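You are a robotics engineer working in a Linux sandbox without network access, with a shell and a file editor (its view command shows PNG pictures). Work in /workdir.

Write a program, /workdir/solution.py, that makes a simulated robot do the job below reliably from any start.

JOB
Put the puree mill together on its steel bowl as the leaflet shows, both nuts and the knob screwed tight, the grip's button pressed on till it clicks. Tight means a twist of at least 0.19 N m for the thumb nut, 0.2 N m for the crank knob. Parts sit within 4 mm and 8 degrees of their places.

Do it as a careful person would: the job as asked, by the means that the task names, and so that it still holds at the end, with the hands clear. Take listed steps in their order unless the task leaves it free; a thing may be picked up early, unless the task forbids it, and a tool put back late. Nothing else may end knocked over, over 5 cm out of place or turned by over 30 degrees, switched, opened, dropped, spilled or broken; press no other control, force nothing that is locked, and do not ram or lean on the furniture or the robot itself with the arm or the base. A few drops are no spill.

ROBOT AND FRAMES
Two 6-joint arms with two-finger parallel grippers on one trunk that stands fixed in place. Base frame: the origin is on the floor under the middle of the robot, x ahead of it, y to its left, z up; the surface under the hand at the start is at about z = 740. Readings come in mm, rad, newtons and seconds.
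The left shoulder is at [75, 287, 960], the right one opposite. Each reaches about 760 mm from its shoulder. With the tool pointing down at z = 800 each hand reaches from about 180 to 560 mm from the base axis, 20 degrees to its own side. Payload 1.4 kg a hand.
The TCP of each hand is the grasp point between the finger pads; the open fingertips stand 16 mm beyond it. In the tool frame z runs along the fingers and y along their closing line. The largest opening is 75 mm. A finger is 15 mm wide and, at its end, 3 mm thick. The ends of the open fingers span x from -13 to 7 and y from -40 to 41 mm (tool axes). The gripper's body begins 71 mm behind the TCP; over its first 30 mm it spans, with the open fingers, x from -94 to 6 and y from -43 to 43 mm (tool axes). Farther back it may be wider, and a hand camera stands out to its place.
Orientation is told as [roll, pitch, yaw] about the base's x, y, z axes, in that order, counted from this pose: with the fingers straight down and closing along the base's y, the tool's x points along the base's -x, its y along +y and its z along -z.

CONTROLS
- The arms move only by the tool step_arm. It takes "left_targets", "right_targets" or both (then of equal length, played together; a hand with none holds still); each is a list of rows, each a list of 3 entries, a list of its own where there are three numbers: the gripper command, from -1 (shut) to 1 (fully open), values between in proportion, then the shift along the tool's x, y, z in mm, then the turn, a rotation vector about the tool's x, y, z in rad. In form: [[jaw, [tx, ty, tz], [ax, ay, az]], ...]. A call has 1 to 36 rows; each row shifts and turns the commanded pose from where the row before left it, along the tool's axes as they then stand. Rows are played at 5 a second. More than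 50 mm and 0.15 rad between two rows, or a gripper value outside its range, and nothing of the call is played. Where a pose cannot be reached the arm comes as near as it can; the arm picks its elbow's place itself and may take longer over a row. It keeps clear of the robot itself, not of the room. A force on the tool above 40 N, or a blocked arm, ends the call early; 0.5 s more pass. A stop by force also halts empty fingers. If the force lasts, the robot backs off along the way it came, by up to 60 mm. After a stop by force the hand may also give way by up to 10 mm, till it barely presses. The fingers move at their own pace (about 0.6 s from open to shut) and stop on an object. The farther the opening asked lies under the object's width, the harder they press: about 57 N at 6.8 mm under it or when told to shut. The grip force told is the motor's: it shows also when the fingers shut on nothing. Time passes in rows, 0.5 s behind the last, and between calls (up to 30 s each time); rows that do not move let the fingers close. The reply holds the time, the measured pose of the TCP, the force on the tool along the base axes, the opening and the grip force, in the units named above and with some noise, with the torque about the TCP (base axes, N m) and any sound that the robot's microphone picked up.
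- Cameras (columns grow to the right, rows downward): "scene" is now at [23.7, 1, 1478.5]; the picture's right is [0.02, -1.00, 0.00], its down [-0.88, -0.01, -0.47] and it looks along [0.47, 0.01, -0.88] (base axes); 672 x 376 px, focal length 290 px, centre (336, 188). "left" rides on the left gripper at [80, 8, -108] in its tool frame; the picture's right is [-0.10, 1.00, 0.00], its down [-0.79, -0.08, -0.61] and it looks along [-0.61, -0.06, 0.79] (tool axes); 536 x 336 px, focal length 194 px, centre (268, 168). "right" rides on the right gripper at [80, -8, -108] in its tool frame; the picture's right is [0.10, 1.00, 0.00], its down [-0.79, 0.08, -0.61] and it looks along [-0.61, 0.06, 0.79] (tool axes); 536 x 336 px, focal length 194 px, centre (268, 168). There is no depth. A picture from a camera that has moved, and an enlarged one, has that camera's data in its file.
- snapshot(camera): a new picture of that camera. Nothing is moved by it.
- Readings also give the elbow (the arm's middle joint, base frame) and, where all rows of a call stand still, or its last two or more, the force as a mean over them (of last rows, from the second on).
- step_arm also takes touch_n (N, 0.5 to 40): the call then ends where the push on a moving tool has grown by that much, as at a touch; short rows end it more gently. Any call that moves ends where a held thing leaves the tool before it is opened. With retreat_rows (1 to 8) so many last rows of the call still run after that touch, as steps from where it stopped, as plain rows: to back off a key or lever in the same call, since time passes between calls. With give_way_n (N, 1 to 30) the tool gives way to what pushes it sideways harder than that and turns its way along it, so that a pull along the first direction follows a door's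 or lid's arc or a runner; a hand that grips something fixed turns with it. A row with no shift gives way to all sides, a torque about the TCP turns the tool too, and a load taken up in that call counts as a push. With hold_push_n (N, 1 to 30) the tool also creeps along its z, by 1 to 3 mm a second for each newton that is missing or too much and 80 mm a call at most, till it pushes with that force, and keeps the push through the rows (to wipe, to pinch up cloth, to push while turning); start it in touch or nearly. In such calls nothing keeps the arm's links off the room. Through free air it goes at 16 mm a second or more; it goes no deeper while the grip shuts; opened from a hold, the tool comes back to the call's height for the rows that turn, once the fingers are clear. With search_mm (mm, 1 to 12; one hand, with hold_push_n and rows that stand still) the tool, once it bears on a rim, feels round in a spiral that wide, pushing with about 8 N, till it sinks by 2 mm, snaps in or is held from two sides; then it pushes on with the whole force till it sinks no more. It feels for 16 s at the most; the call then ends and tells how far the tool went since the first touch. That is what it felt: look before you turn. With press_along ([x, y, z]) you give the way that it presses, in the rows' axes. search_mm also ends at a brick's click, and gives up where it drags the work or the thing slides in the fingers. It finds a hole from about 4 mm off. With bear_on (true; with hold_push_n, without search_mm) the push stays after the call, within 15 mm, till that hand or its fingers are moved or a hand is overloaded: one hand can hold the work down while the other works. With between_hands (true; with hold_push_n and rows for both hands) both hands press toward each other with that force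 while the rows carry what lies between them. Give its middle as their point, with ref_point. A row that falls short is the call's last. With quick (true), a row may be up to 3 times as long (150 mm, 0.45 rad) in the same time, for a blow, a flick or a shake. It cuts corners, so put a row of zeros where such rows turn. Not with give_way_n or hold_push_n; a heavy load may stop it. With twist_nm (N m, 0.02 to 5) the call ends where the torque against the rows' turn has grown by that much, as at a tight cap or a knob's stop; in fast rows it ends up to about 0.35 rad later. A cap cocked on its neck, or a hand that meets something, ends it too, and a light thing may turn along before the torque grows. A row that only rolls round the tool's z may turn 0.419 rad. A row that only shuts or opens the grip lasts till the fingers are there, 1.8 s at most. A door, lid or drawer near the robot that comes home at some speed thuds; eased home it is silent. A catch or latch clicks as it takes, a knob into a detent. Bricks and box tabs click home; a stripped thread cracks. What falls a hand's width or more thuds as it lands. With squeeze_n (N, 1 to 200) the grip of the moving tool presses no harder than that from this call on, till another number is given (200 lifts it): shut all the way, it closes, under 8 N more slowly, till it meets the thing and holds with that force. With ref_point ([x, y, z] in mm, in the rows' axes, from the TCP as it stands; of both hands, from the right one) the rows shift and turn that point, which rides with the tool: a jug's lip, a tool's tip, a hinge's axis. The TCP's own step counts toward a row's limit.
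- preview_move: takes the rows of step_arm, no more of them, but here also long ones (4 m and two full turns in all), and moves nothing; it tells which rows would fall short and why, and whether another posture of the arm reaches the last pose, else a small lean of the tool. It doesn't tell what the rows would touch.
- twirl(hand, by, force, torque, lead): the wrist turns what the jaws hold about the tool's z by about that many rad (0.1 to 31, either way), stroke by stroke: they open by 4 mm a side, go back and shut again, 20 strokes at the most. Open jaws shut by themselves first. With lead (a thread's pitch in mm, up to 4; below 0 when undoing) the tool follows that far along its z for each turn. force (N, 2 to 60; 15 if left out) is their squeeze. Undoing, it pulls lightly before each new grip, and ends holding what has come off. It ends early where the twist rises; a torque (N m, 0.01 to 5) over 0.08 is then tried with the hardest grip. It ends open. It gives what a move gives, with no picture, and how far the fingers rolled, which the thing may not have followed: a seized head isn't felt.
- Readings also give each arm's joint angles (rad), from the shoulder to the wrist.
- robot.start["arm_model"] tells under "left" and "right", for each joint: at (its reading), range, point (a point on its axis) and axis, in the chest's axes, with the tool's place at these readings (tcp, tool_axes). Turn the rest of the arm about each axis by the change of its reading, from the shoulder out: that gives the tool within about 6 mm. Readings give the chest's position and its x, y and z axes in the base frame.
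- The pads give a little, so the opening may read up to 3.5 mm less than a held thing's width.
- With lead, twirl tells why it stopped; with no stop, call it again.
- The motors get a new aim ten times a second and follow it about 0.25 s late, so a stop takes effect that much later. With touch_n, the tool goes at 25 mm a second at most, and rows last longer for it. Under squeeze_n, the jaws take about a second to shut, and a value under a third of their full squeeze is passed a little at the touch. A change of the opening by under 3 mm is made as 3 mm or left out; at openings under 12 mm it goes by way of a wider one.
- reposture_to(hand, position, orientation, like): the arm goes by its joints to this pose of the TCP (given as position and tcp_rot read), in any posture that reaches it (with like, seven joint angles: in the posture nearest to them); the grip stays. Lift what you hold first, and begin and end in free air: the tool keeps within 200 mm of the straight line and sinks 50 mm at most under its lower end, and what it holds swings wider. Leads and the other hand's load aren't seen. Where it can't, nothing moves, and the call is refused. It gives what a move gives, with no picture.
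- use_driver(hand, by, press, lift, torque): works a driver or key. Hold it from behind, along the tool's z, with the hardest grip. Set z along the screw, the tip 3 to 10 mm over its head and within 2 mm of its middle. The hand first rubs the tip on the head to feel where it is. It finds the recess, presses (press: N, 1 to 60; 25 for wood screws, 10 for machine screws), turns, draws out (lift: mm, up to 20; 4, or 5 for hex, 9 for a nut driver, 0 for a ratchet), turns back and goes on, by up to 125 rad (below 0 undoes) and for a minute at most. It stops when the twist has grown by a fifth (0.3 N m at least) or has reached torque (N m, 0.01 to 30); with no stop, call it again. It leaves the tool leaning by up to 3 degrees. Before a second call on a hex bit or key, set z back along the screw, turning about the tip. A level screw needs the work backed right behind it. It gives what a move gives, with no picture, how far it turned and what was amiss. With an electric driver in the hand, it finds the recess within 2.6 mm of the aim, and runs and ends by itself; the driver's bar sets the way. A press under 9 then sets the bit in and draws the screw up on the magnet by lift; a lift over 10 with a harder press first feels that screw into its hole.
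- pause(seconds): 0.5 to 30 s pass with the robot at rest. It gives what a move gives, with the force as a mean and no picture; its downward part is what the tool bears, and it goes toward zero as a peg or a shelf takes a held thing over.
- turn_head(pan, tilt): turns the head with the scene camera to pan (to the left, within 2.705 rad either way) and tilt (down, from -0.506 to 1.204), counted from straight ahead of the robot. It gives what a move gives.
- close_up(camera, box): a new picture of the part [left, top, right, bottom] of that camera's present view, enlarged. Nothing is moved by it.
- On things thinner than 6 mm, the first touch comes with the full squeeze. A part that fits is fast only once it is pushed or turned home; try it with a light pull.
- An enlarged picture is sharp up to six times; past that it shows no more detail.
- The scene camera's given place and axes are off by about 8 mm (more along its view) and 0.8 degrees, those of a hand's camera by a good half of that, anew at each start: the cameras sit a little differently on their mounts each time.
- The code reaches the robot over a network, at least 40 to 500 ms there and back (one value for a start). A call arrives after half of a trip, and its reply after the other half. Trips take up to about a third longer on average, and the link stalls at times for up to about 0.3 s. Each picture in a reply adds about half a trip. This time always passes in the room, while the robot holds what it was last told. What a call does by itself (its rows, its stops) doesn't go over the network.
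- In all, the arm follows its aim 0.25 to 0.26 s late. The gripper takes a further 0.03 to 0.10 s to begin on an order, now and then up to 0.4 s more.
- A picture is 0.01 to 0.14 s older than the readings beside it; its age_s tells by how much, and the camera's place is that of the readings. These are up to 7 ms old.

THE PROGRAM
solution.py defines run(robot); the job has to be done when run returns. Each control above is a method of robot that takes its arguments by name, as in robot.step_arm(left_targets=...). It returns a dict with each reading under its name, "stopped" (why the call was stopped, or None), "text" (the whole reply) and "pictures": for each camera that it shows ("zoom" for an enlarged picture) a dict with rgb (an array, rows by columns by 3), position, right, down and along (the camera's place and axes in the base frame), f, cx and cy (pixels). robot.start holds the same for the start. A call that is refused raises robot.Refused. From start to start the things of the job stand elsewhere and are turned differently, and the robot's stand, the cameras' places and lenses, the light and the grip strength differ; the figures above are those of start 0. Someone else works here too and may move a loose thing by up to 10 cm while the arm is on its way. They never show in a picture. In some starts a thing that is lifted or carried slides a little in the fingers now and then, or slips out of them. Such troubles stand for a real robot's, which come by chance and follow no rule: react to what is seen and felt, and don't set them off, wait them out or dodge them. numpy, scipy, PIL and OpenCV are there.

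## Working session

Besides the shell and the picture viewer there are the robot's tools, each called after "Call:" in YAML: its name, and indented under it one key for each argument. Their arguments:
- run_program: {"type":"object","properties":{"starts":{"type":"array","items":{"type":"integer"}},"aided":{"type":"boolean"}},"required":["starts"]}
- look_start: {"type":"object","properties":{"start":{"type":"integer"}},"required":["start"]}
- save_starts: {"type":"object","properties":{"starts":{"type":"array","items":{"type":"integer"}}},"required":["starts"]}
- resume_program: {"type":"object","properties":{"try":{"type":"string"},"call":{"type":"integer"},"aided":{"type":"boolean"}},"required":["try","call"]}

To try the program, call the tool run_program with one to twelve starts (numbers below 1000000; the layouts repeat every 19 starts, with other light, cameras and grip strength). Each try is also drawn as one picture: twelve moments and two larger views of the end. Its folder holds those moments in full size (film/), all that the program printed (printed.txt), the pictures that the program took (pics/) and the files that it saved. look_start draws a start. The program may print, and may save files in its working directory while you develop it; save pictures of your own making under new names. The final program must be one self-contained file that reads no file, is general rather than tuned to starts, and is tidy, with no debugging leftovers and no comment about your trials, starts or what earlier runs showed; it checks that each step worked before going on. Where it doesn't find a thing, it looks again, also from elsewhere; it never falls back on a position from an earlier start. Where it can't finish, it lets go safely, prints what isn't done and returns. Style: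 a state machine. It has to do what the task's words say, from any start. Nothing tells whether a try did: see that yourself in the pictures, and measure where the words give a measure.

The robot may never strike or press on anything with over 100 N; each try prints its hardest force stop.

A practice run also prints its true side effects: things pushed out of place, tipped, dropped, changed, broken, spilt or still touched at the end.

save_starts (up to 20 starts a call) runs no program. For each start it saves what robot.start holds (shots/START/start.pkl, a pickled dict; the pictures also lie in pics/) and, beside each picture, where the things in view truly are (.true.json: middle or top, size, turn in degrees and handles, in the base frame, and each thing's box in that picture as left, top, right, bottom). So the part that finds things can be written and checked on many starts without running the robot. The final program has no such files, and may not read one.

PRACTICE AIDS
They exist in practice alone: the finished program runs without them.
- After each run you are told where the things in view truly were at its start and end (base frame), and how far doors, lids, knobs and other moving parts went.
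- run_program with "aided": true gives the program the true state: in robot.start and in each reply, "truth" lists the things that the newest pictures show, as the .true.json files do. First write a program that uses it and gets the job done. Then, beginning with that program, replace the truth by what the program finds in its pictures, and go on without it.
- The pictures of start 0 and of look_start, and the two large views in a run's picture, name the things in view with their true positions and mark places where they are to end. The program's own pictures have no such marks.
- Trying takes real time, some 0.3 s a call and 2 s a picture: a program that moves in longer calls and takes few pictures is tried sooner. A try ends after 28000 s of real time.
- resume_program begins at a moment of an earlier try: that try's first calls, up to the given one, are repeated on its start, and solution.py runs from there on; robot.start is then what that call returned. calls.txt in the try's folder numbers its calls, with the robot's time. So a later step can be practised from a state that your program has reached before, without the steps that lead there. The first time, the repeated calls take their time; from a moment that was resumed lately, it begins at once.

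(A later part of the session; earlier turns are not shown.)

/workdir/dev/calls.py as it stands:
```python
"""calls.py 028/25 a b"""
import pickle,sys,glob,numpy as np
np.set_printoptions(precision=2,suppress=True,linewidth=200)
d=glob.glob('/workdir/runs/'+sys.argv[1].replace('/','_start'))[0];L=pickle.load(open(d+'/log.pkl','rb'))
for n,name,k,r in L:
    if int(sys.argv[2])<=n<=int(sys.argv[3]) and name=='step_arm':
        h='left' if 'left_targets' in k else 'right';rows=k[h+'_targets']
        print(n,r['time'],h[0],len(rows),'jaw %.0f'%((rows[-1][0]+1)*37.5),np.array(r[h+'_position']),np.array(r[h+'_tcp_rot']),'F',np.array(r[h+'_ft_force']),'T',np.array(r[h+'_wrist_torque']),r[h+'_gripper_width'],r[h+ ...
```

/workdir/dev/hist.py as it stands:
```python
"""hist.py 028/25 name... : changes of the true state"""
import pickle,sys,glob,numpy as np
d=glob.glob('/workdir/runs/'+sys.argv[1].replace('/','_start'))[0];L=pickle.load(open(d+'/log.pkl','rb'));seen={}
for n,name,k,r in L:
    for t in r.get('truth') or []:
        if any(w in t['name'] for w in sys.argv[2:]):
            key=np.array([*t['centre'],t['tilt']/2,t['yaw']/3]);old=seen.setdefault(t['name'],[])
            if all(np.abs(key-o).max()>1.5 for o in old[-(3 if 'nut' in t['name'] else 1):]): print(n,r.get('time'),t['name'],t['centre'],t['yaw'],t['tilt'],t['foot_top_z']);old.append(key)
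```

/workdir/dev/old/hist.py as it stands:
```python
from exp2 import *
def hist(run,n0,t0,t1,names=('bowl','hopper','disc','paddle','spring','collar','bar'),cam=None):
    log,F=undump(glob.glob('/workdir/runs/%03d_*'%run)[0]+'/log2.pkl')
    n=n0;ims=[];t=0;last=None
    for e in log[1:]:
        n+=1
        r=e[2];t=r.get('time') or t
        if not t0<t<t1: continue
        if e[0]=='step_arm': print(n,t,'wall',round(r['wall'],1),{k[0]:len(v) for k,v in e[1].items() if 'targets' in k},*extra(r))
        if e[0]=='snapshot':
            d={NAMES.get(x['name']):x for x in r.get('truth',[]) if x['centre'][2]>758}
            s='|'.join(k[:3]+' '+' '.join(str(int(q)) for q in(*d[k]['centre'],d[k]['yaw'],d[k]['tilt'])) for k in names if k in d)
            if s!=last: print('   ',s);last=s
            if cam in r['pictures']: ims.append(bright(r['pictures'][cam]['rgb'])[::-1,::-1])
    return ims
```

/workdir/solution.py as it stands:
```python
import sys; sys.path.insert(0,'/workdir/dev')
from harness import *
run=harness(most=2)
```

View /workdir/m.png

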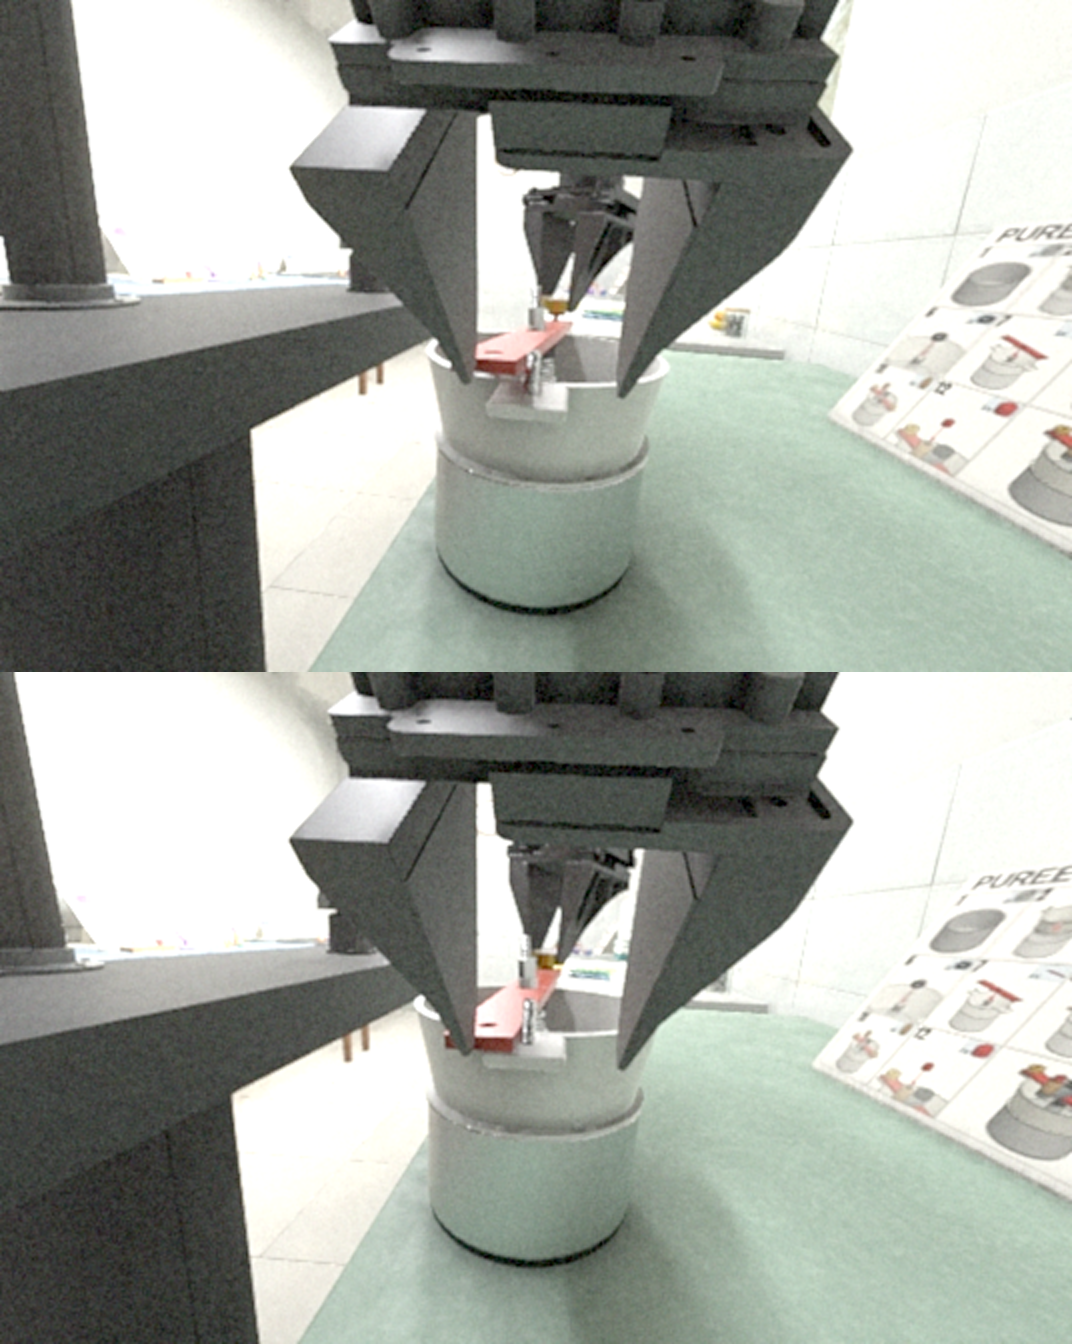

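```bash
cd /workdir && python3 dev/hist.py 033/25 hopper bar paddle disc bowl nut collar spring | awk '$1>=288 && $1<=336'; python3 dev/calls.py 033/25 295 303; cat dev/old/exp2.py | head -120
```

```text
288 515.7 thumb nut [437.0, 301.0, 747.0] 80.0 0 [740.0, 754.0]
289 517.3 thumb nut [434.0, 301.0, 768.0] 80.0 0 [761.0, 775.0]
290 525.2 thumb nut [360.0, 36.0, 904.0] -9.0 0 [896.0, 911.0]
290 525.2 thumb nut [454.0, -346.0, 747.0] -147.0 0 [740.0, 754.0]
296 530.7 thumb nut [359.0, 35.0, 899.0] 142.0 0 [892.0, 906.0]
298 535.2 thumb nut [361.0, 38.0, 895.0] 142.0 0 [888.0, 902.0]
300 539.8 thumb nut [359.0, 37.0, 895.0] 142.0 0 [888.0, 902.0]
300 539.8 thumb nut [454.0, -346.0, 747.0] -147.0 0 [740.0, 754.0]
302 543.4 thumb nut [359.0, 37.0, 885.0] 142.0 0 [878.0, 892.0]
303 546.6 mill bowl [359.0, -52.0, 777.0] -80.0 0 [740.0, 814.0]
303 546.6 mill hopper [358.0, -51.0, 842.0] 89.0 0 [800.0, 885.0]
303 546.6 sieve disc [356.0, -51.0, 824.0] -164.0 3 [802.0, 846.0]
303 546.6 mill paddle [353.0, -51.0, 858.0] 36.0 5 [803.0, 913.0]
303 546.6 mill spring [354.0, -50.0, 855.0] -150.0 5 [847.0, 864.0]
303 546.6 thrust collar [352.0, -51.0, 866.0] 171.0 5 [861.0, 870.0]
303 546.6 cross bar [351.0, -50.0, 875.0] -97.0 5 [866.0, 884.0]
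303 546.6 thumb nut [360.0, 35.0, 885.0] 141.0 0 [878.0, 892.0]
306 557.8 mill paddle [353.0, -49.0, 857.0] 38.0 6 [802.0, 913.0]
306 557.8 mill spring [354.0, -48.0, 855.0] -148.0 5 [846.0, 864.0]
306 557.8 thrust collar [352.0, -49.0, 866.0] 173.0 4 [862.0, 870.0]
306 557.8 cross bar [351.0, -49.0, 872.0] -96.0 4 [865.0, 879.0]
296 530.7 l 9 jaw 0 [362.2  32.5 914.6] [-0.03 -0.01  1.18] F [ 6.5 -5.4  1. ] T [ 0.06  0.01 -0.05] 24.4 54.6  
298 535.2 l 18 jaw 0 [363.2  34.9 909.9] [-0.03 -0.01  1.19] F [ 0.1  1.5 -0.7] T [-0.01 -0.03  0.01] 24.4 54.5  
300 539.8 l 18 jaw 0 [361.4  33.4 910.3] [-0.03 -0.01  1.19] F [ 0.4  0.8 -1.6] T [-0.05 -0.01  0.  ] 24.4 53.3  
302 543.4 l 13 jaw 0 [361.8  33.8 900. ] [-0.04 -0.01  1.19] F [-1.7  1.6 -1. ] T [-0.01  0.13  0.  ] 24.4 54.0  
303 546.6 l 13 jaw 0 [362.7  32.5 899.3] [-0.04  0.    1.19] F [-1.8  1.3 -0.9] T [0.06 0.19 0.  ] 24.4 53.6  
from lib import *
from exp import P,box_pts,extra,st
import io
NAMES={'mill bowl':'bowl','mill hopper':'hopper','sieve disc':'disc','mill paddle':'paddle','mill spring':'spring','thrust collar':'collar','cross bar':'bar','mill crank':'crank','wooden grip':'grip','thumb nut':'first nut','crank knob':'knob','grip button':'button','bar rest':'rest'}
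FITS=[]
_init=Fit.__init__
def _logged(self,*a,**k):
    t=time.process_time();_init(self,*a,**k); FITS.append((self,time.process_time()-t))
    for f,_ in FITS[-6:-5]:
        for v in f.views: v.edge_cache={};v.__dict__.pop('smooth',None)
View.__getstate__=lambda v:{k:x for k,x in v.__dict__.items() if k not in('smooth','edge_cache')}
View.__setstate__=lambda v,d:v.__dict__.update(d,edge_cache={})
Fit.__init__=_logged
def shape_ids(bench):
    d={p.name:p.shape for p in bench.parts.values()};d.update(finger=mill.FINGER,palm=mill.PALM)
    return d
def dump(obj,bench,name):
    ids={id(v):k for k,v in shape_ids(bench).items()};ids[id(bench.robot)]='robot';ids[id(bench.fixtures)]='fixtures'
    class Pk(pickle.Pickler):
        def persistent_id(s,o): return ids.get(id(o))
    with open(name,'wb') as f: Pk(f).dump(obj)
def undump(name,robot=None):
    start=pickle.load(open('/workdir/shots/0/start.pkl','rb'))
    b=Bench(types.SimpleNamespace(start=start));d=shape_ids(b);d.update(robot=robot,fixtures=b.fixtures)
    class Up(pickle.Unpickler):
        def persistent_load(s,i): return d[i]
    for k,v in d.items():
        if isinstance(v,Shape): v.name=k
    return Up(open(name,'rb')).load()
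def ncalls(robot): return robot.base+sum(e[0] not in('note','start') for e in robot.log)
def checkpoint(bench,tag):
    n=ncalls(bench.robot);dump((n,bench),bench,f'ck_{tag}.pkl');print('== checkpoint',tag,'call',n)
def restore(robot,run,tag):
    robot.base,bench=undump(glob.glob('/workdir/runs/%03d_*'%run)[0]+f'/ck_{tag}.pkl',robot);return bench
def from_truth(bench,i):
    sys.path.insert(0,'/workdir');from lay import things
    for t in things(i):
        if t['name'] not in NAMES: continue
        p=bench.parts[NAMES[t['name']]]
        if p.pose is not None: p=bench.parts['second nut']
        p.pose=upright(*t['centre'][:2],t['foot_top_z'][0],t['yaw']*DEG)@frame(position=(-25*(p.name=='crank'),0,0))
    for p in bench.parts.values():
        vs=sorted(bench.tiles,key=lambda v:np.abs(v.project(p.pose[:3,3])/v.size-.5).max())[:1]
        p.pose=bench.fit(p,vs,(8,8,0,0,0,.05)).pose
def truth(r,*names):
    return [(t['name'],t['centre'],t['yaw'],t['tilt'],t['foot_top_z']) for t in r.get('truth',[]) if NAMES.get(t['name']) in names]
def last_truth(robot,*names):
    for e in robot.log[::-1]:
        if e[2] and truth(e[2],*names): return truth(e[2],*names)
def runner(go):
    def run(robot):
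        robot=Log(robot);robot.base=0;box=[]
        try: go(robot,box)
        finally:
            if box: dump((robot.log,FITS),box[0],'log2.pkl')
    return run
def fit_sheet(run,sel,size=(400,300),cols=4):
    log,F=undump(glob.glob('/workdir/runs/%03d_*'%run)[0]+'/log2.pkl')
    ims=[]
    for i in sel:
        if i>=len(F): break
        f=F[i][0]
        for v in f.views: ims.append(overlay(v,[(s,f.pose@p) for s,p in f.shapes],f.others,size=size,label=f'{i} {f.shapes[0][0].name} {f.score:.2f}',margin=25))
    save_img(ims,cols)
def zoom(bench,arm,wide,pts): return close_up(bench.robot,arm.side,wide,pts)
def pts(part,pose=None): return apply(part.pose if pose is None else pose,part.shape.points)
def err(arm,goal): return show(change_between(goal,arm.pose))
def settle(bench,arm,goal,tol=.6,n=3,tag=''):
    for i in range(n):
        arm.shake_to(goal);arm.note_sag();v=arm.look(bench.table);e=err(arm,goal)
        print('  settle',tag,e,'sag',show(arm.sag),bool(v.matched) and len(v.matched[0]))
        if norm(e[:2])<tol and abs(e[2])<1.5*tol and norm(e[3:])<tol: break
    return v
def watch_pose(arm,point,dist=320,elev=25*DEG,lean=42*DEG):
    yaw=bearing(point-arm.kinematics.base);T=tool_pose((0,0,0),yaw,lean)
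    eye=point+dist*(UP*np.sin(elev)-heading(yaw)*np.cos(elev))
    return shifted(T,eye-apply(T,arm.mount[:3,3]))
def choose(bench,arm,part,seats,leans=(0,),rollmax=9):
    best=None;others=bench.standing(part)
    for lean in leans:
        for g in part.grasps(lean*DEG):
            T=part.pose@g
            if min(arm.slack(T),arm.slack(shifted(T,40*UP)))<.05: continue
            r=min(bench.room(arm.balls(shifted(T,z*UP),part.width+14),others) for z in range(0,160,20))
            if r<2: continue
            sc=min(r,12)-2*abs(arm.kinematics.to_polar(T)[3])-abs(lean)/5
            if seats is None: cand=[(sc,g,None)]
            else: cand=[(sc+min(8,bench.room(arm.balls(s@g,part.width+8),others))-4*abs(arm.kinematics.to_polar(s@g)[3]),g,s) for s in seats if arm.slack(shifted(s@g,50*UP))>.05]
            for c in cand:
                if best is None or c[0]>best[0]: best=c
    print('choose',part.name,round(best[0],1),arm.kinematics.to_polar(part.pose@best[1]))
    return best[1:]
def pick(bench,arm,part,g,lift=30):
    arm.opening=part.width+(22 if part.width<10 else 14)
    up=part.height-part.tip_z+15
    bench.travel(arm,arm.within_reach(shifted(part.pose@g,up*UP)))
    v=arm.look(bench.table);z=zoom(bench,arm,v,pts(part))
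    f=bench.fit(part,[z],(4,4,0,0,0,.05));print('pick',part.name,'fit',len(FITS)-1,show(f.change),round(f.score,2));part.pose=f.pose
    settle(bench,arm,part.pose@g,1.,2,'grasp')
    arm.opening=0;arm.play([arm.command]*3);st(arm,'  closed')
    arm.held,arm.hold=part,inverse(g)
    arm.shake_to(shifted(part.pose@g,lift*UP),pace=10);arm.note_sag();st(arm,'  lifted')
def face(arm,seat,roll=0):
    T=seat@inverse(arm.hold);best=None
    return min((seat@upright(0,0,0,a) for a in np.arange(72)*5*DEG),key=lambda s:abs(arm.kinematics.to_polar(s@inverse(arm.hold))[3]-roll))
def release(bench,arm,seat,up,by=18):
    part=arm.held;arm.opening=part.width+by;arm.play([arm.command]*2);st(arm,'  opened')
    arm.held=None;part.pose=seat;arm.note_sag()
    arm.move(shifted(arm.pose,up*UP),pace=15)
def hover(bench,arm,seat,height,host,spot,half=22):
    part=arm.held;o=bench.other(arm)
    bench.travel(arm,shifted(seat@inverse(arm.hold),height*UP),shake=True);arm.note_sag()
    o.opening=75;bench.travel(o,watch_pose(o,np.r_[bench.parts['bowl'].pose[:2,3],890]))
    box=np.vstack([pts(part,arm.pose@arm.hold),box_pts(spot,half)])
    vs=[zoom(bench,a,a.look(bench.table),box) for a in(arm,o)]
    for sub in([0],[1],[0,1]):
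        f=bench.fit_held(arm,[vs[i] for i in sub]);print('  held',sub,len(FITS)-1,show(f.change),round(f.score,2),f.seen)
        if len(sub)<2: FITS.pop()
    arm.hold=f.hold
    for sub in([0],[1],[0,1]):
```

```bash
cd /workdir && ls runs; grep -l "nut" runs/*/solution.py; for r in $(grep -l "twirl\|twist_nm" runs/*/solution.py | tail -3); do echo "#### $r"; cat $r | cut -c1-260 | head -60; head -c 3500 $(dirname $r)/printed.txt; done
```

```text
002_start0
003_start0
004_start0
005_start0
006_start0
007_start0
008_start0
009_start0
010_start0
011_start0
012_start0
013_start0
014_start0
015_start0
016_start0
017_start0
018_start0
019_start0
020_start0
021_start0
022_start0
023_start0
024_start20
024_start21
024_start22
024_start23
025_start24
025_start25
025_start26
025_start27
025_start28
025_start29
025_start30
025_start31
025_start32
025_start33
025_start34
025_start35
026_start36
026_start37
026_start38
027_start23
028_start22
028_start25
028_start32
028_start38
029_start32
030_start32
031_start32
032_start32
033_start22
033_start25
033_start29
033_start38
runs/004_start0/solution.py
runs/013_start0/solution.py
runs/014_start0/solution.py
runs/015_start0/solution.py
runs/016_start0/solution.py
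runs/017_start0/solution.py
runs/018_start0/solution.py
runs/019_start0/solution.py
runs/020_start0/solution.py
runs/021_start0/solution.py
runs/022_start0/solution.py
runs/023_start0/solution.py
#### runs/015_start0/solution.py
import sys; sys.path.insert(0,'/workdir/dev')
from exp2 import *
def go(robot,box):
    b=restore(robot,12,'bar');box.append(b);L,R=b.arms;p=b.parts
    p['paddle'].pose=upright(*p['paddle'].pose[:3,3],54*DEG)
    part=p['bar'];H=p['hopper'].pose;part.pose=upright(265,206,754,-126*DEG)
    g,seat=choose(b,L,part,[H@upright(0,0,66,a) for a in(0,np.pi)],(0,12));pick(b,L,part,g)
    seat=hover(b,L,seat,50,p['hopper'],H[:3,3]+70*UP,100);T=seat@inverse(L.hold)
    settle(b,L,shifted(T,24*UP),.7,2);sink(L,shifted(T,-2*UP),step=1.);st(L,'down')
    release(b,L,seat,60);verify(b,L,part,seat)
    for A,name,x in((L,'first nut',86),):
        H=p['hopper'].pose;O=b.other(A)
        part=p[name];g,_=choose(b,A,part,None);pick(b,A,part,g);W=1.85
        seat=face(A,H@upright(x,0,72),-1.)
        seat=hover(b,A,seat,28,p['hopper'],seat[:3,3]+5*UP)
        A.move(*arc(A,seat,-1,W,28,20,.3),spin=.44,quick=True);A.look(b.table)
        settle(b,A,at_roll(A,seat,W,16),.6,3)
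        sink(A,at_roll(A,seat,W,4),step=.7);brief(A,'down');peek(b,A,part,seat,'down')
        A.opening=23.5;z=5.
        for i in range(14):
            step=(.14,.25)[i%2] if z>1.2 else .14
            stop=A.move(*arc(A,seat,W,-W,z-1,z-1.5,step),spin=.44,quick=step>.15,**({} if z>1.2 else dict(twist_nm=.25)));brief(A,f'fwd{i}')
            roll=A.kinematics.to_polar(A.pose)[3]
            if stop: A.command=nudged(A.read,-A.sag)
            A.opening=42;A.play([A.command]);brief(A,'open')
            v=zoom(b,O,O.look(b.table),box_pts(seat[:3,3]+10*UP,44));s=state(robot,'bowl','hopper','disc','bar','first nut');print('   ',s)
            if i==0: A.hold[0,3]=0;A.held=None
            A.move(*arc(A,seat,roll,W,z,z,.4),spin=.44,quick=True);brief(A,'back')
            f=peek(b,A,part,seat,i,z);z=f.pose[2,3]-seat[2,3];seat=shifted(seat,(f.pose[:3,3]-seat[:3,3])*(1,1,0))
            if s and any(t[0]=='disc' and t[3]<800 for t in s): return
            if z<.3 and stop: break
            A.opening=23.5;A.play([A.command]);brief(A,'shut')
        checkpoint(b,'seated')
        for op in(24.5,23.5,22):
            A.opening=op;A.play([A.command]);brief(A,'shut')
            for k in range(6):
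                A.move(at_roll(A,seat,W-.08*(k+1),0));brief(A,f'tw{k}');O.look(b.table);print('   ',state(robot,'bowl','hopper','disc','bar','first nut'))
            A.opening=42;A.play([A.command]);brief(A,'open')
            f=peek(b,A,part,seat,i,0);seat=shifted(seat,(f.pose[:3,3]-seat[:3,3])*(1,1,0))
            A.shake_to(at_roll(A,seat,W,0));A.note_sag()
        checkpoint(b,'tight')
run=runner(go)
choose bar 12.2 [222.09  -0.54 767.     1.48   0.     0.     0.  ]
pick bar fit 0 [ 0.16 -0.8   0.   -0.   -0.    0.23] 0.8
  settle grasp [-3.69 -2.3  -4.57  0.14 -0.19 -0.3 ] sag [-4.35 -1.18 -2.    0.53  0.03 -0.07] 228
  settle grasp [-0.2   0.21 -0.91 -0.06  0.1  -0.07] sag [-4.07 -0.42 -2.7   0.53  0.14  0.1 ] 203
  closed l 463.4 true [249.65 187.16 766.09] read-cmd [-4.47 -0.32 -2.7   0.52  0.3  -0.01] F [-0.4  0.2  1.1] T [-0.01  0.    0.02] g 25.2 56.6
  lifted l 468.3 true [250.15 186.52 797.28] read-cmd [-4.21 -0.76 -2.42  0.58  0.55  0.09] F [-0.6  0.8 -1.1] T [-0.03  0.02  0.01] g 25.2 57.1
  held [0] 1 [-0.16  0.06 -0.26  0.31 -0.94  0.04] 0.68 342
  held [1] 1 [ 1.03  0.76  0.04  0.54 -0.04 -0.13] 0.84 456
  held [0, 1] 1 [-0.1   0.01 -0.44  0.74 -0.22  0.16] 0.76 811
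  host [0] 2 [ 0.17  0.08 -0.  ] [ 0.03 -0.04 -0.16] 0.77 435
  host [1] 2 [-0.06 -0.04  0.  ] [-0.04 -0.    0.02] 0.64 952
  host [0, 1] 2 [ 0.13  0.16 -0.21] [-0.03 -0.03  0.06] 0.68 1356
  settle  [ 1.44  1.73  1.18 -0.08  0.23 -0.11] sag [-2.57 -1.34 -3.25  0.44  0.34 -0.2 ] 143
  settle  [-0.54 -0.82  0.62 -0.12 -0.27  0.4 ] sag [-3.22 -2.2  -2.56  0.29  0.07  0.2 ] 155
down l 499.3 true [359.17  33.63 878.56] read-cmd [-2.89 -0.76 -0.49  0.48  0.03  0.32] F [-6.9  5.8 -1.3] T [ 0.03 -0.08  0.09] g 25.2 56.9
  opened l 500.5 true [359.37  32.96 877.33] read-cmd [-2.69 -1.46 -1.69  0.38 -0.24  0.2 ] F [ 1.6 -1.3  0.9] T [ 0.04 -0.01  0.04] g 44.2 0.0
verify bar 3 [ 0.93  0.11 -0.31  0.24 -0.03 -0.07] 0.7 at [356.55   9.19 865.63] rel [-0.02  0.94 -0.31  0.06  0.23 -0.07] [('cross bar', [355.0, 8.0, 869.0], 84.0, 0, [866.0, 872.0])]
choose first nut 10.4 [361.39  -0.43 760.     0.8    0.     0.     0.  ]
pick first nut fit 4 [ 0.02  0.02 -0.   -0.    0.    0.  ] 0.73
  settle grasp [-0.71  2.08 -1.82 -0.    0.47  0.01] sag [-4.45 -1.21 -2.98  0.44  0.24  0.03] 369
  settle grasp [ 0.35 -0.58  0.85 -0.19 -0.12  0.02] sag [-3.81 -1.28 -2.21  0.22  0.12  0.13] 369
  closed l 520.4 true [388.23 147.82 760.85] read-cmd [-3.91 -1.18 -2.21  0.22  0.12  0.13] F [ 0.3 -0.4 -0.3] T [0.02 0.04 0.  ] g 24.6 57.2
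  lifted l 525.0 true [387.39 149.03 789.13] read-cmd [-4.39 -0.53 -3.09  0.1   0.15  0.04] F [ 0.6 -0.9 -1. ] T [-0.01  0.    0.01] g 24.6 57.1
  held [0] 5 [ 0.17  0.12  0.71 -0.37  0.32 -0.  ] 0.71 184
  held [1] 5 [ 0.21 -0.31  1.36 -0.49 -0.33 -0.  ] 0.66 135
  held [0, 1] 5 [-0.07  0.03  1.15 -0.32  0.1  -0.  ] 0.58 313
  host [0] 6 [-0.08 -0.06 -0.  ] [ 0.07 -0.08  0.14] 0.64 432
  host [1] 6 [-0.34 -0.12 -0.  ] [-0.02  0.01  0.13] 0.57 223
  host [0, 1] 6 [-0.14 -0.03  0.02] [ 0.12 -0.12  0.15] 0.63 683
  settle  [-0.48  0.87 -1.22  0.15  0.19  0.17] sag [-3.77 -0.77 -3.97  0.51  0.38  0.07] 185
  settle  [-0.27  0.13 -0.74 -0.01 -0.01  0.33] sag [-4.46 -0.79 -4.7   0.5   0.32  0.34] 185
down     553.8 r-c [-3.59 -0.14 -2.09  0.47  0.25  0.27] F [ 1.5 -1.4  1.6] T [0.03 0.05 0.03] t6 -0.114 g 24.6 57.1
peek down 7 [-0.26 -0.45  7.38 -0.55 -0.08  0.  ] 0.69 hand [-0.07  0.01 27.58] prederr [-0.92 -0.5  -0.18  0.   -0.15 -0.21] True roll 1.84 [([355.0, 7.0, 842.0], 84.0, 0), ([364.0, 92.0, 886.0], 41.0, 0)]
fwd0     561.1 r-c [-4.19 -1.21 -5.18  0.39  0.59  0.7 ] F [-1.   2.  -2.4] T [-0.02  0.01  0.04] t6 -0.136 g 25.2 13.8
open     562.1 r-c [-3.89 -1.01 -5.08  0.46  0.5   0.58] F [ 1.8  0.1 -0.4] T [0.03 0.03 0.04] t6 0.004 g 42.3 0.0
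    [('bowl', 355, 6, 777, -111, 0), ('pper', 355, 7, 842, 83, 0), ('disc', 356, 8, 820, 106, 0), ('bar', 355, 8, 86#### runs/021_start0/solution.py
import sys; sys.path.insert(0,'/workdir/dev')
from exp2 import *
def go(robot,box):
    b=restore(robot,14,'pulled');box.append(b);L,R=b.arms;p=b.parts
    A=L;O=R;part=p['first nut'];W=1.8;z=5.5
    seat=p['hopper'].pose@upright(86,0,72)
    def nut(tag):
        r=robot.snapshot(camera=O.side);d=[x for x in r.get('truth',[]) if x['centre'][2]>758 and x['name'] in('thumb nut','mill hopper')]
        print(f'{tag:7s}',A.reply['time'],'roll',round(A.kinematics.to_polar(A.pose)[3]/DEG,1),np.round(show(change_between(A.command,A.read)),1),'F',A.reading('ft_force'),'Tz',A.reading('wrist_torque')[2],'t6',tau6(A),'g',A.reading('gripper_width'),A.reading(
    A.move(at_roll(A,seat,-W,6),pace=4)
    A.opening=42;A.play([A.command]);A.hold[0,3]=0;A.held=None
    A.move(*arc(A,seat,-W,W,z,z,.4),spin=.44,quick=True)
    f=peek(b,A,part,seat,0,z);seat=shifted(seat,(f.pose[:3,3]-seat[:3,3])*(1,1,0))
    H=shifted(p['hopper'].pose,(-.7,0,0));G=H@tool_pose((-88,0,59),0,42*DEG)@frame(position=(0,0,-14))
    O.opening=50;O.move(shifted(G,30*UP));O.look(b.table);settle(b,O,G,1,3);O.opening=0;O.play([O.command]*2);brief(O,'holder')
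    for i in range(14):
        A.opening=23.5;A.play([A.command])
        slow=z<.75
        if slow: checkpoint(b,f'near{i}')
        stop=A.move(*arc(A,seat,W,-W,z,z-.6,.14 if slow else .3),spin=.44,quick=not slow,twist_nm=.2);nut(f'fwd{i}')
        roll=A.kinematics.to_polar(A.pose)[3]
        if stop: A.command=nudged(A.read,-A.sag*0)
        A.opening=42;A.play([A.command])
        A.move(*arc(A,seat,roll,W,z,z,.4),spin=.44,quick=True);nut('back')
        f=peek(b,A,part,seat,i,z);z=f.pose[2,3]-seat[2,3];seat=shifted(seat,(f.pose[:3,3]-seat[:3,3])*(1,1,0))
        if slow and stop: break
    checkpoint(b,'seated')
    for op in(24.5,23.5,22):
        A.shake_to(at_roll(A,seat,1,0));A.note_sag();A.look(b.table);A.shake_to(at_roll(A,seat,1,0))
        A.opening=op;A.play([A.command]);nut('shut')
        for k in (.03,.06,.1,.15,.22,.3,.45):
            A.move(at_roll(A,seat,1-k,0));nut(f'tw{k}')
        A.opening=42;A.play([A.command]);nut('open')
    checkpoint(b,'tight')
run=runner(go)
peek 0 0 [-0.47 -0.08  5.65 -0.38  0.21  0.  ] 0.8 hand [-1.34 -0.87 24.24] prederr [-0.01 -0.02 -1.15 -0.   -0.05  0.1 ] True roll 1.8 [([354.0, 7.0, 842.0], 84.0, 0), ([364.0, 93.0, 885.0], -167.0, 0)]
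  settle  [ 1.5   1.93  0.03  0.4  -0.12  0.01] sag [ 0.25  0.9  -1.    0.31 -0.17  0.06] 241
  settle  [-0.31 -0.82  0.47 -0.14 -0.12  0.03] sag [-0.49  0.18 -0.46  0.15 -0.25  0.05] 243
holder   590.0 r-c [-0.79  0.18 -0.56  0.1  -0.15  0.12] F [-0.7 -0.3  0.3] T [ 0.01  0.05 -0.05] t6 0.1 g 29.1 56.9
fwd0    594.6 roll -102.8 [-4.5 -0.1 -4.6  0.5  0.1  0.6] F [ 5.1 -4.1  0.7] Tz 0.1 t6 0.181 g 24.9 15.7 [(842.0, 84.0), (884.0, -10.0)]
back    598.2 roll 103.3 [-6.4 -3.2 -2.5  0.5  0.2 -0.2] F [ 5.2 -1.9  0.4] Tz -0.03 t6 -0.213 g 42.0 0.1 [(842.0, 84.0), (884.0, -10.0)]
peek 0 1 [-0.31  0.24  4.94 -0.63  0.04  0.  ] 0.7 hand [-1.13 -2.2  26.11] prederr [ 0.14  0.46 -0.12  0.04  0.11 -0.01] True roll 1.8 [([354.0, 7.0, 842.0], 84.0, 0), ([363.0, 93.0, 884.0], -10.0, 0)]
fwd1    604.5 roll -103.0 [-3.5  0.8 -3.9  0.7  0.1  0.6] F [ 3.3 -2.4  1.5] Tz 0.07 t6 0.101 g 24.9 11.1 [(842.0, 84.0), (883.0, 147.0)]
back    608.2 roll 103.2 [-5.8 -2.1 -2.2  0.2  0.3 -0.1] F [ 4.6 -2.4  1.4] Tz -0.09 t6 -0.137 g 42.0 0.1 [(842.0, 84.0), (883.0, 147.0)]
peek 1 2 [-0.11 -0.27  4.39 -0.67  0.05  0.  ] 0.69 hand [-1.27 -2.72 25.96] prederr [-0.66 -1.08  0.03  0.1  -0.01 -0.3 ] True roll 1.8 [([354.0, 7.0, 842.0], 84.0, 0), ([363.0, 93.0, 883.0], 147.0, 0)]
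fwd2    614.8 roll -102.6 [-3.8  0.7 -1.9  0.7 -0.   0.9] F [ 1.6 -1.  -0.2] Tz 0.07 t6 0.005 g 24.9 11.7 [(842.0, 84.0), (883.0, -59.0)]
back    618.4 roll 103.1 [-6.5 -2.1 -2.5  0.5  0.2 -0.3] F [ 5.7 -2.7  1. ] Tz -0.08 t6 -0.197 g 42.0 0.1 [(842.0, 84.0), (883.0, -59.0)]
peek 2 3 [-0.23  0.07  3.84 -0.69 -0.04  0.  ] 0.7 hand [-0.52 -0.56 25.27] prederr [ 0.85  1.1   0.21 -0.09  0.01  0.3 ] True roll 1.8 [([354.0, 7.0, 842.0], 84.0, 0), ([363.0, 93.0, 883.0], -59.0, 0)]
fwd3    624.8 roll -102.7 [-5.1  0.1 -2.9  0.3  0.1  0.6] F [-1.   2.3  1.1] Tz 0.08 t6 -0.189 g 24.9 15.1 [(842.0, 84.0), (882.0, 95.0)]
back    628.4 roll 102.9 [-7.  -1.5 -2.4  0.4  0.3 -0.4] F [ 5.5 -2.7  0. ] Tz -0.05 t6 -0.22 g 42.0 0.0 [(842.0, 84.0), (882.0, 95.0)]
peek 3 4 [ 0.   -0.01  3.28 -0.67  0.15  0.  ] 0.72 hand [-1.42 -1.02 24.34] prederr [ 0.37  0.03 -0.34  0.04 -0.08  0.21] True roll 1.8 [([354.0, 7.0, 842.0], 84.0, 0), ([363.0, 93.0, 882.0], 95.0, 0)]
fwd4    635.1 roll -102.9 [-4.6  0.4 -2.8  0.4  0.1  0.5] F [ 3.8 -3.2 -0.1] Tz 0.1 t6 0.112 g 25.2 16.2 [(842.0, 84.0), (882.0, -110.0)]
back    638.9 roll 103.0 [-6.7 -1.9 -2.6  0.5  0.3 -0.4] F [-3.6  2.2 -1.1] Tz -0.05 t6 0.233 g 42.0 0.1 [(842.0, 84.0), (882.0, -110.0)]
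peek 4 5 [-0.29 -0.18  2.69 -0.92 -0.1   0.  ] 0.65 hand [-1.53 -1.29 24.54] prederr [ 0.    0.13  0.7  -0.05 -0.   -0.12] True roll 1.8 [([354.0, 7.0, 842.0], 84.0, 0), ([362.0, 93.0, 882.0], -110.0, 0)]
fwd5    645.2 roll -102.6 [-4.   0.4 -1.9  0.6  0.   0.8] F [ 3.5 -1.8  0.8] Tz 0.09 t6 0.066 g 25.2 12.2 [(842.0, 84.0), (881.0, 46.0)]
back    648.9 roll 103.0 [-7.  -1.6 -3.4  0.3  0.1 -0.4] F [ 6.8 -4.   1. ] Tz -0.08 t6 -0.267 g 42.3 0.0 [(842.0, 84.0), (881.0, 46.0)]
peek 5 6 [-0.14  0.19  2.1  -0.97 -0.31  0.  ] 0.66 hand [-2.76 -1.52 21.92] prederr [-0.89 -0.43 -0.52  0.05  0.08 -0.03] True roll 1.8 [([354.0, 7.0, 842.0], 84.0, 0), ([362.0, 93.0, 881.0], 46.0, 0)]
fwd6    655.2 roll -102.9 [-5.  -0.  -3.5  0.4  0.2  0.4] F [ 4.  -2.3  0.7] Tz 0.09 t6 0.096 g 24.9 9.3 [(842.0, 84.0)#### runs/022_start0/solution.py
import sys; sys.path.insert(0,'/workdir/dev')
from exp2 import *
def go(robot,box):
    b=restore(robot,21,'seated');box.append(b);L,R=b.arms;p=b.parts
    A=L;O=R;part=p['first nut'];W=1.8
    seat=p['hopper'].pose@upright(86,0,72)
    def nut(tag):
        r=robot.snapshot(camera=O.side);d=[x for x in r.get('truth',[]) if x['centre'][2]>758 and x['name'] in('thumb nut','mill hopper')]
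        print(f'{tag:7s}',A.reply['time'],'roll',round(A.kinematics.to_polar(A.pose)[3]/DEG,1),np.round(show(change_between(A.command,A.read)),1),'F',A.reading('ft_force'),'Tz',A.reading('wrist_torque')[2],'t6',tau6(A),'g',A.reading('gripper_width'),A.reading(
    f=peek(b,A,part,seat,0,0);seat=shifted(seat,(f.pose[:3,3]-seat[:3,3])*(1,1,0))
    A.hold[0,3]=-1.5
    def centre():
        A.shake_to(at_roll(A,seat,.5,-1));A.note_sag();A.look(b.table);A.shake_to(at_roll(A,seat,.5,-1))
    centre()
    A.opening=0;A.play([A.command]);nut('shut')
    for k in (.03,.06,.09,.12):
        A.move(at_roll(A,seat,.5-k,-1));nut(f'tw{k}')
    A.move(at_roll(A,seat,.5-.03,-1));nut('relax')
    A.opening=42;A.play([A.command]);nut('open')
    for tq in(.15,.3):
        centre();A.opening=0;A.play([A.command]);nut('shut')
        A.move(*arc(A,seat,.5,0,-1,-1,.03),twist_nm=tq);nut(f'nm{tq}')
        A.opening=42;A.play([A.command]);nut('open')
    for tq in(.3,.8):
        centre();A.opening=34;A.play([A.command])
        A.reply=robot.twirl(hand='left',by=1.,torque=tq,lead=1,force=30);A.command=A.read;nut(f'twirl{tq}')
        A.opening=42;A.play([A.command]);nut('open')
    checkpoint(b,'tight')
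run=runner(go)
peek 0 0 [-2.23  0.09  0.05 -0.98  0.28  0.  ] 0.67 hand [ 2.21  1.37 22.34] prederr [-0.08 -0.02 -0.12  0.   -0.04  0.01] True roll 1.79 [([353.0, 7.0, 842.0], 84.0, 0), ([362.0, 93.0, 879.0], -13.0, 0)]
shut    719.2 roll 28.5 [-1.4  1.5 -0.7  0.2  0.3 -0.1] F [0.4 0.5 0.2] Tz 0.0 t6 0.027 g 24.4 57.2 [(353.0, 7.0, 842.0, 84.0), (362.0, 93.0, 879.0, -13.0)]
tw0.03  720.2 roll 28.3 [-1.9  0.9 -0.9  0.2  0.3  1.3] F [-1.   0.3  1.1] Tz 0.14 t6 -0.131 g 24.4 56.9 [(353.0, 7.0, 842.0, 84.0), (362.0, 93.0, 879.0, -13.0)]
tw0.06  721.2 roll 27.4 [-2.1  0.4 -1.   0.1  0.3  2. ] F [-2.   0.   1.1] Tz 0.19 t6 -0.203 g 24.4 56.6 [(353.0, 7.0, 842.0, 84.0), (362.0, 93.0, 879.0, -14.0)]
tw0.09  722.2 roll 26.3 [-1.9  0.8 -1.  -0.   0.2  2.7] F [ 0.2 -1.7 -0.5] Tz 0.25 t6 -0.316 g 24.4 57.0 [(353.0, 7.0, 842.0, 84.0), (362.0, 93.0, 879.0, -15.0)]
tw0.12  723.1 roll 24.5 [-2.   0.7 -1.  -0.   0.1  2.6] F [-0.3 -1.  -0.2] Tz 0.31 t6 -0.35 g 24.4 57.0 [(353.0, 7.0, 842.0, 84.0), (362.0, 93.0, 879.0, -17.0)]
relax   724.1 roll 25.8 [-1.   1.7 -1.   0.2  0.1 -1.1] F [-4.3  2.6  1. ] Tz -0.15 t6 0.22 g 24.4 56.8 [(353.0, 7.0, 842.0, 84.0), (362.0, 93.0, 879.0, -17.0)]
open    725.3 roll 26.2 [-0.9  1.3 -1.   0.2 -0.  -0.7] F [ 1.8 -0.6  0.2] Tz -0.07 t6 0.06 g 42.6 0.0 [(353.0, 7.0, 842.0, 84.0), (362.0, 93.0, 879.0, -17.0)]
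shut    735.4 roll 28.5 [-0.2  1.9  0.3  0.4  0.   0. ] F [-1.6  0.9  0.1] Tz 0.03 t6 -0.001 g 24.4 56.7 [(353.0, 7.0, 842.0, 84.0), (362.0, 93.0, 879.0, -17.0)]
nm0.15  736.7 roll 28.3 [0. 0. 0. 0. 0. 0.] F [ 1.7 -1.1  1.2] Tz 0.01 t6 -0.045 g 24.4 57.3 [(354.0, 7.0, 842.0, 84.0), (362.0, 93.0, 879.0, -17.0)] stopped in row 3 (left hand): the torque grew by the amount asked; the commanded pose is now the measured one
open    737.9 roll 28.1 [-0.3  0.2 -0.2  0.   0.1 -0.1] F [ 2.3 -0.4 -0.2] Tz -0.01 t6 0.011 g 42.3 0.0 [(354.0, 7.0, 842.0, 84.0), (362.0, 93.0, 879.0, -17.0)]
shut    748.5 roll 28.3 [-0.5  0.7 -0.3  0.2 -0.3 -0.1] F [ 0.5 -0.3 -0.2] Tz -0.03 t6 0.023 g 24.4 57.2 [(354.0, 7.0, 842.0, 84.0), (362.0, 93.0, 879.0, -17.0)]
nm0.3   750.5 roll 26.6 [0. 0. 0. 0. 0. 0.] F [-0.9 -0.5  0.2] Tz 0.0 t6 -0.03 g 24.4 57.6 [(354.0, 7.0, 842.0, 84.0), (363.0, 93.0, 879.0, -19.0)] stopped in row 4 (left hand): the torque grew by the amount asked; the commanded pose is now the measured one
open    751.6 roll 26.6 [-0.1 -0.1  0.1  0.   0.   0. ] F [-1.3  0.4 -1. ] Tz -0.01 t6 0.014 g 42.3 0.0 [(354.0, 7.0, 842.0, 84.0), (363.0, 93.0, 879.0, -19.0)]
twirl0.3 798.5 roll -2.1 [0. 0. 0. 0. 0. 0.] F [-1.5  1.7 -0.4] Tz 0.02 t6 -0.006 g 75.0 0.1 [(354.0, 7.0, 842.0, 84.0), (363.0, 92.0, 879.0, -50.0)] fingers rolled: 0.559 strokes: 2 stopped: the twist at the wrist rose to the torque asked for
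open    799.7 roll -2.1 [-0.1 -0.3  0.  -0.1 -0.1 -0.1] F [-0.9  0.4 -0.4] Tz 0.0 t6 -0.013 g 42.0 0.0 [(354.0, 7.0, 842.0, 84.0), (363.0, 92.0, 879.0, -50.0)]
twirl0.8 817.7 roll -27.5 [0. 0. 0. 0. 0. 0.] F [ 1.9 -1.8  1.3] Tz 0.07 t6 -0.027 g 38.6 0.1 [(354.0, 7.0, 842.0, 84.0), (363.0, 92.0, 879.0, -50.0)] fingers rolled: 0.995 strokes: 1
open    819.2 roll -28.1 [-2.1  2.  -0.3  0.6  0.7 -0.5] F [-0.4  0.5  0.6] Tz 0.05 t6 -0.056 g 42.6 0.0 [(354.0, 7.0, 842.0, 84.0), (363.0, 92.0, 879.0, -50.0)]
== checkpoint tight call 482
```

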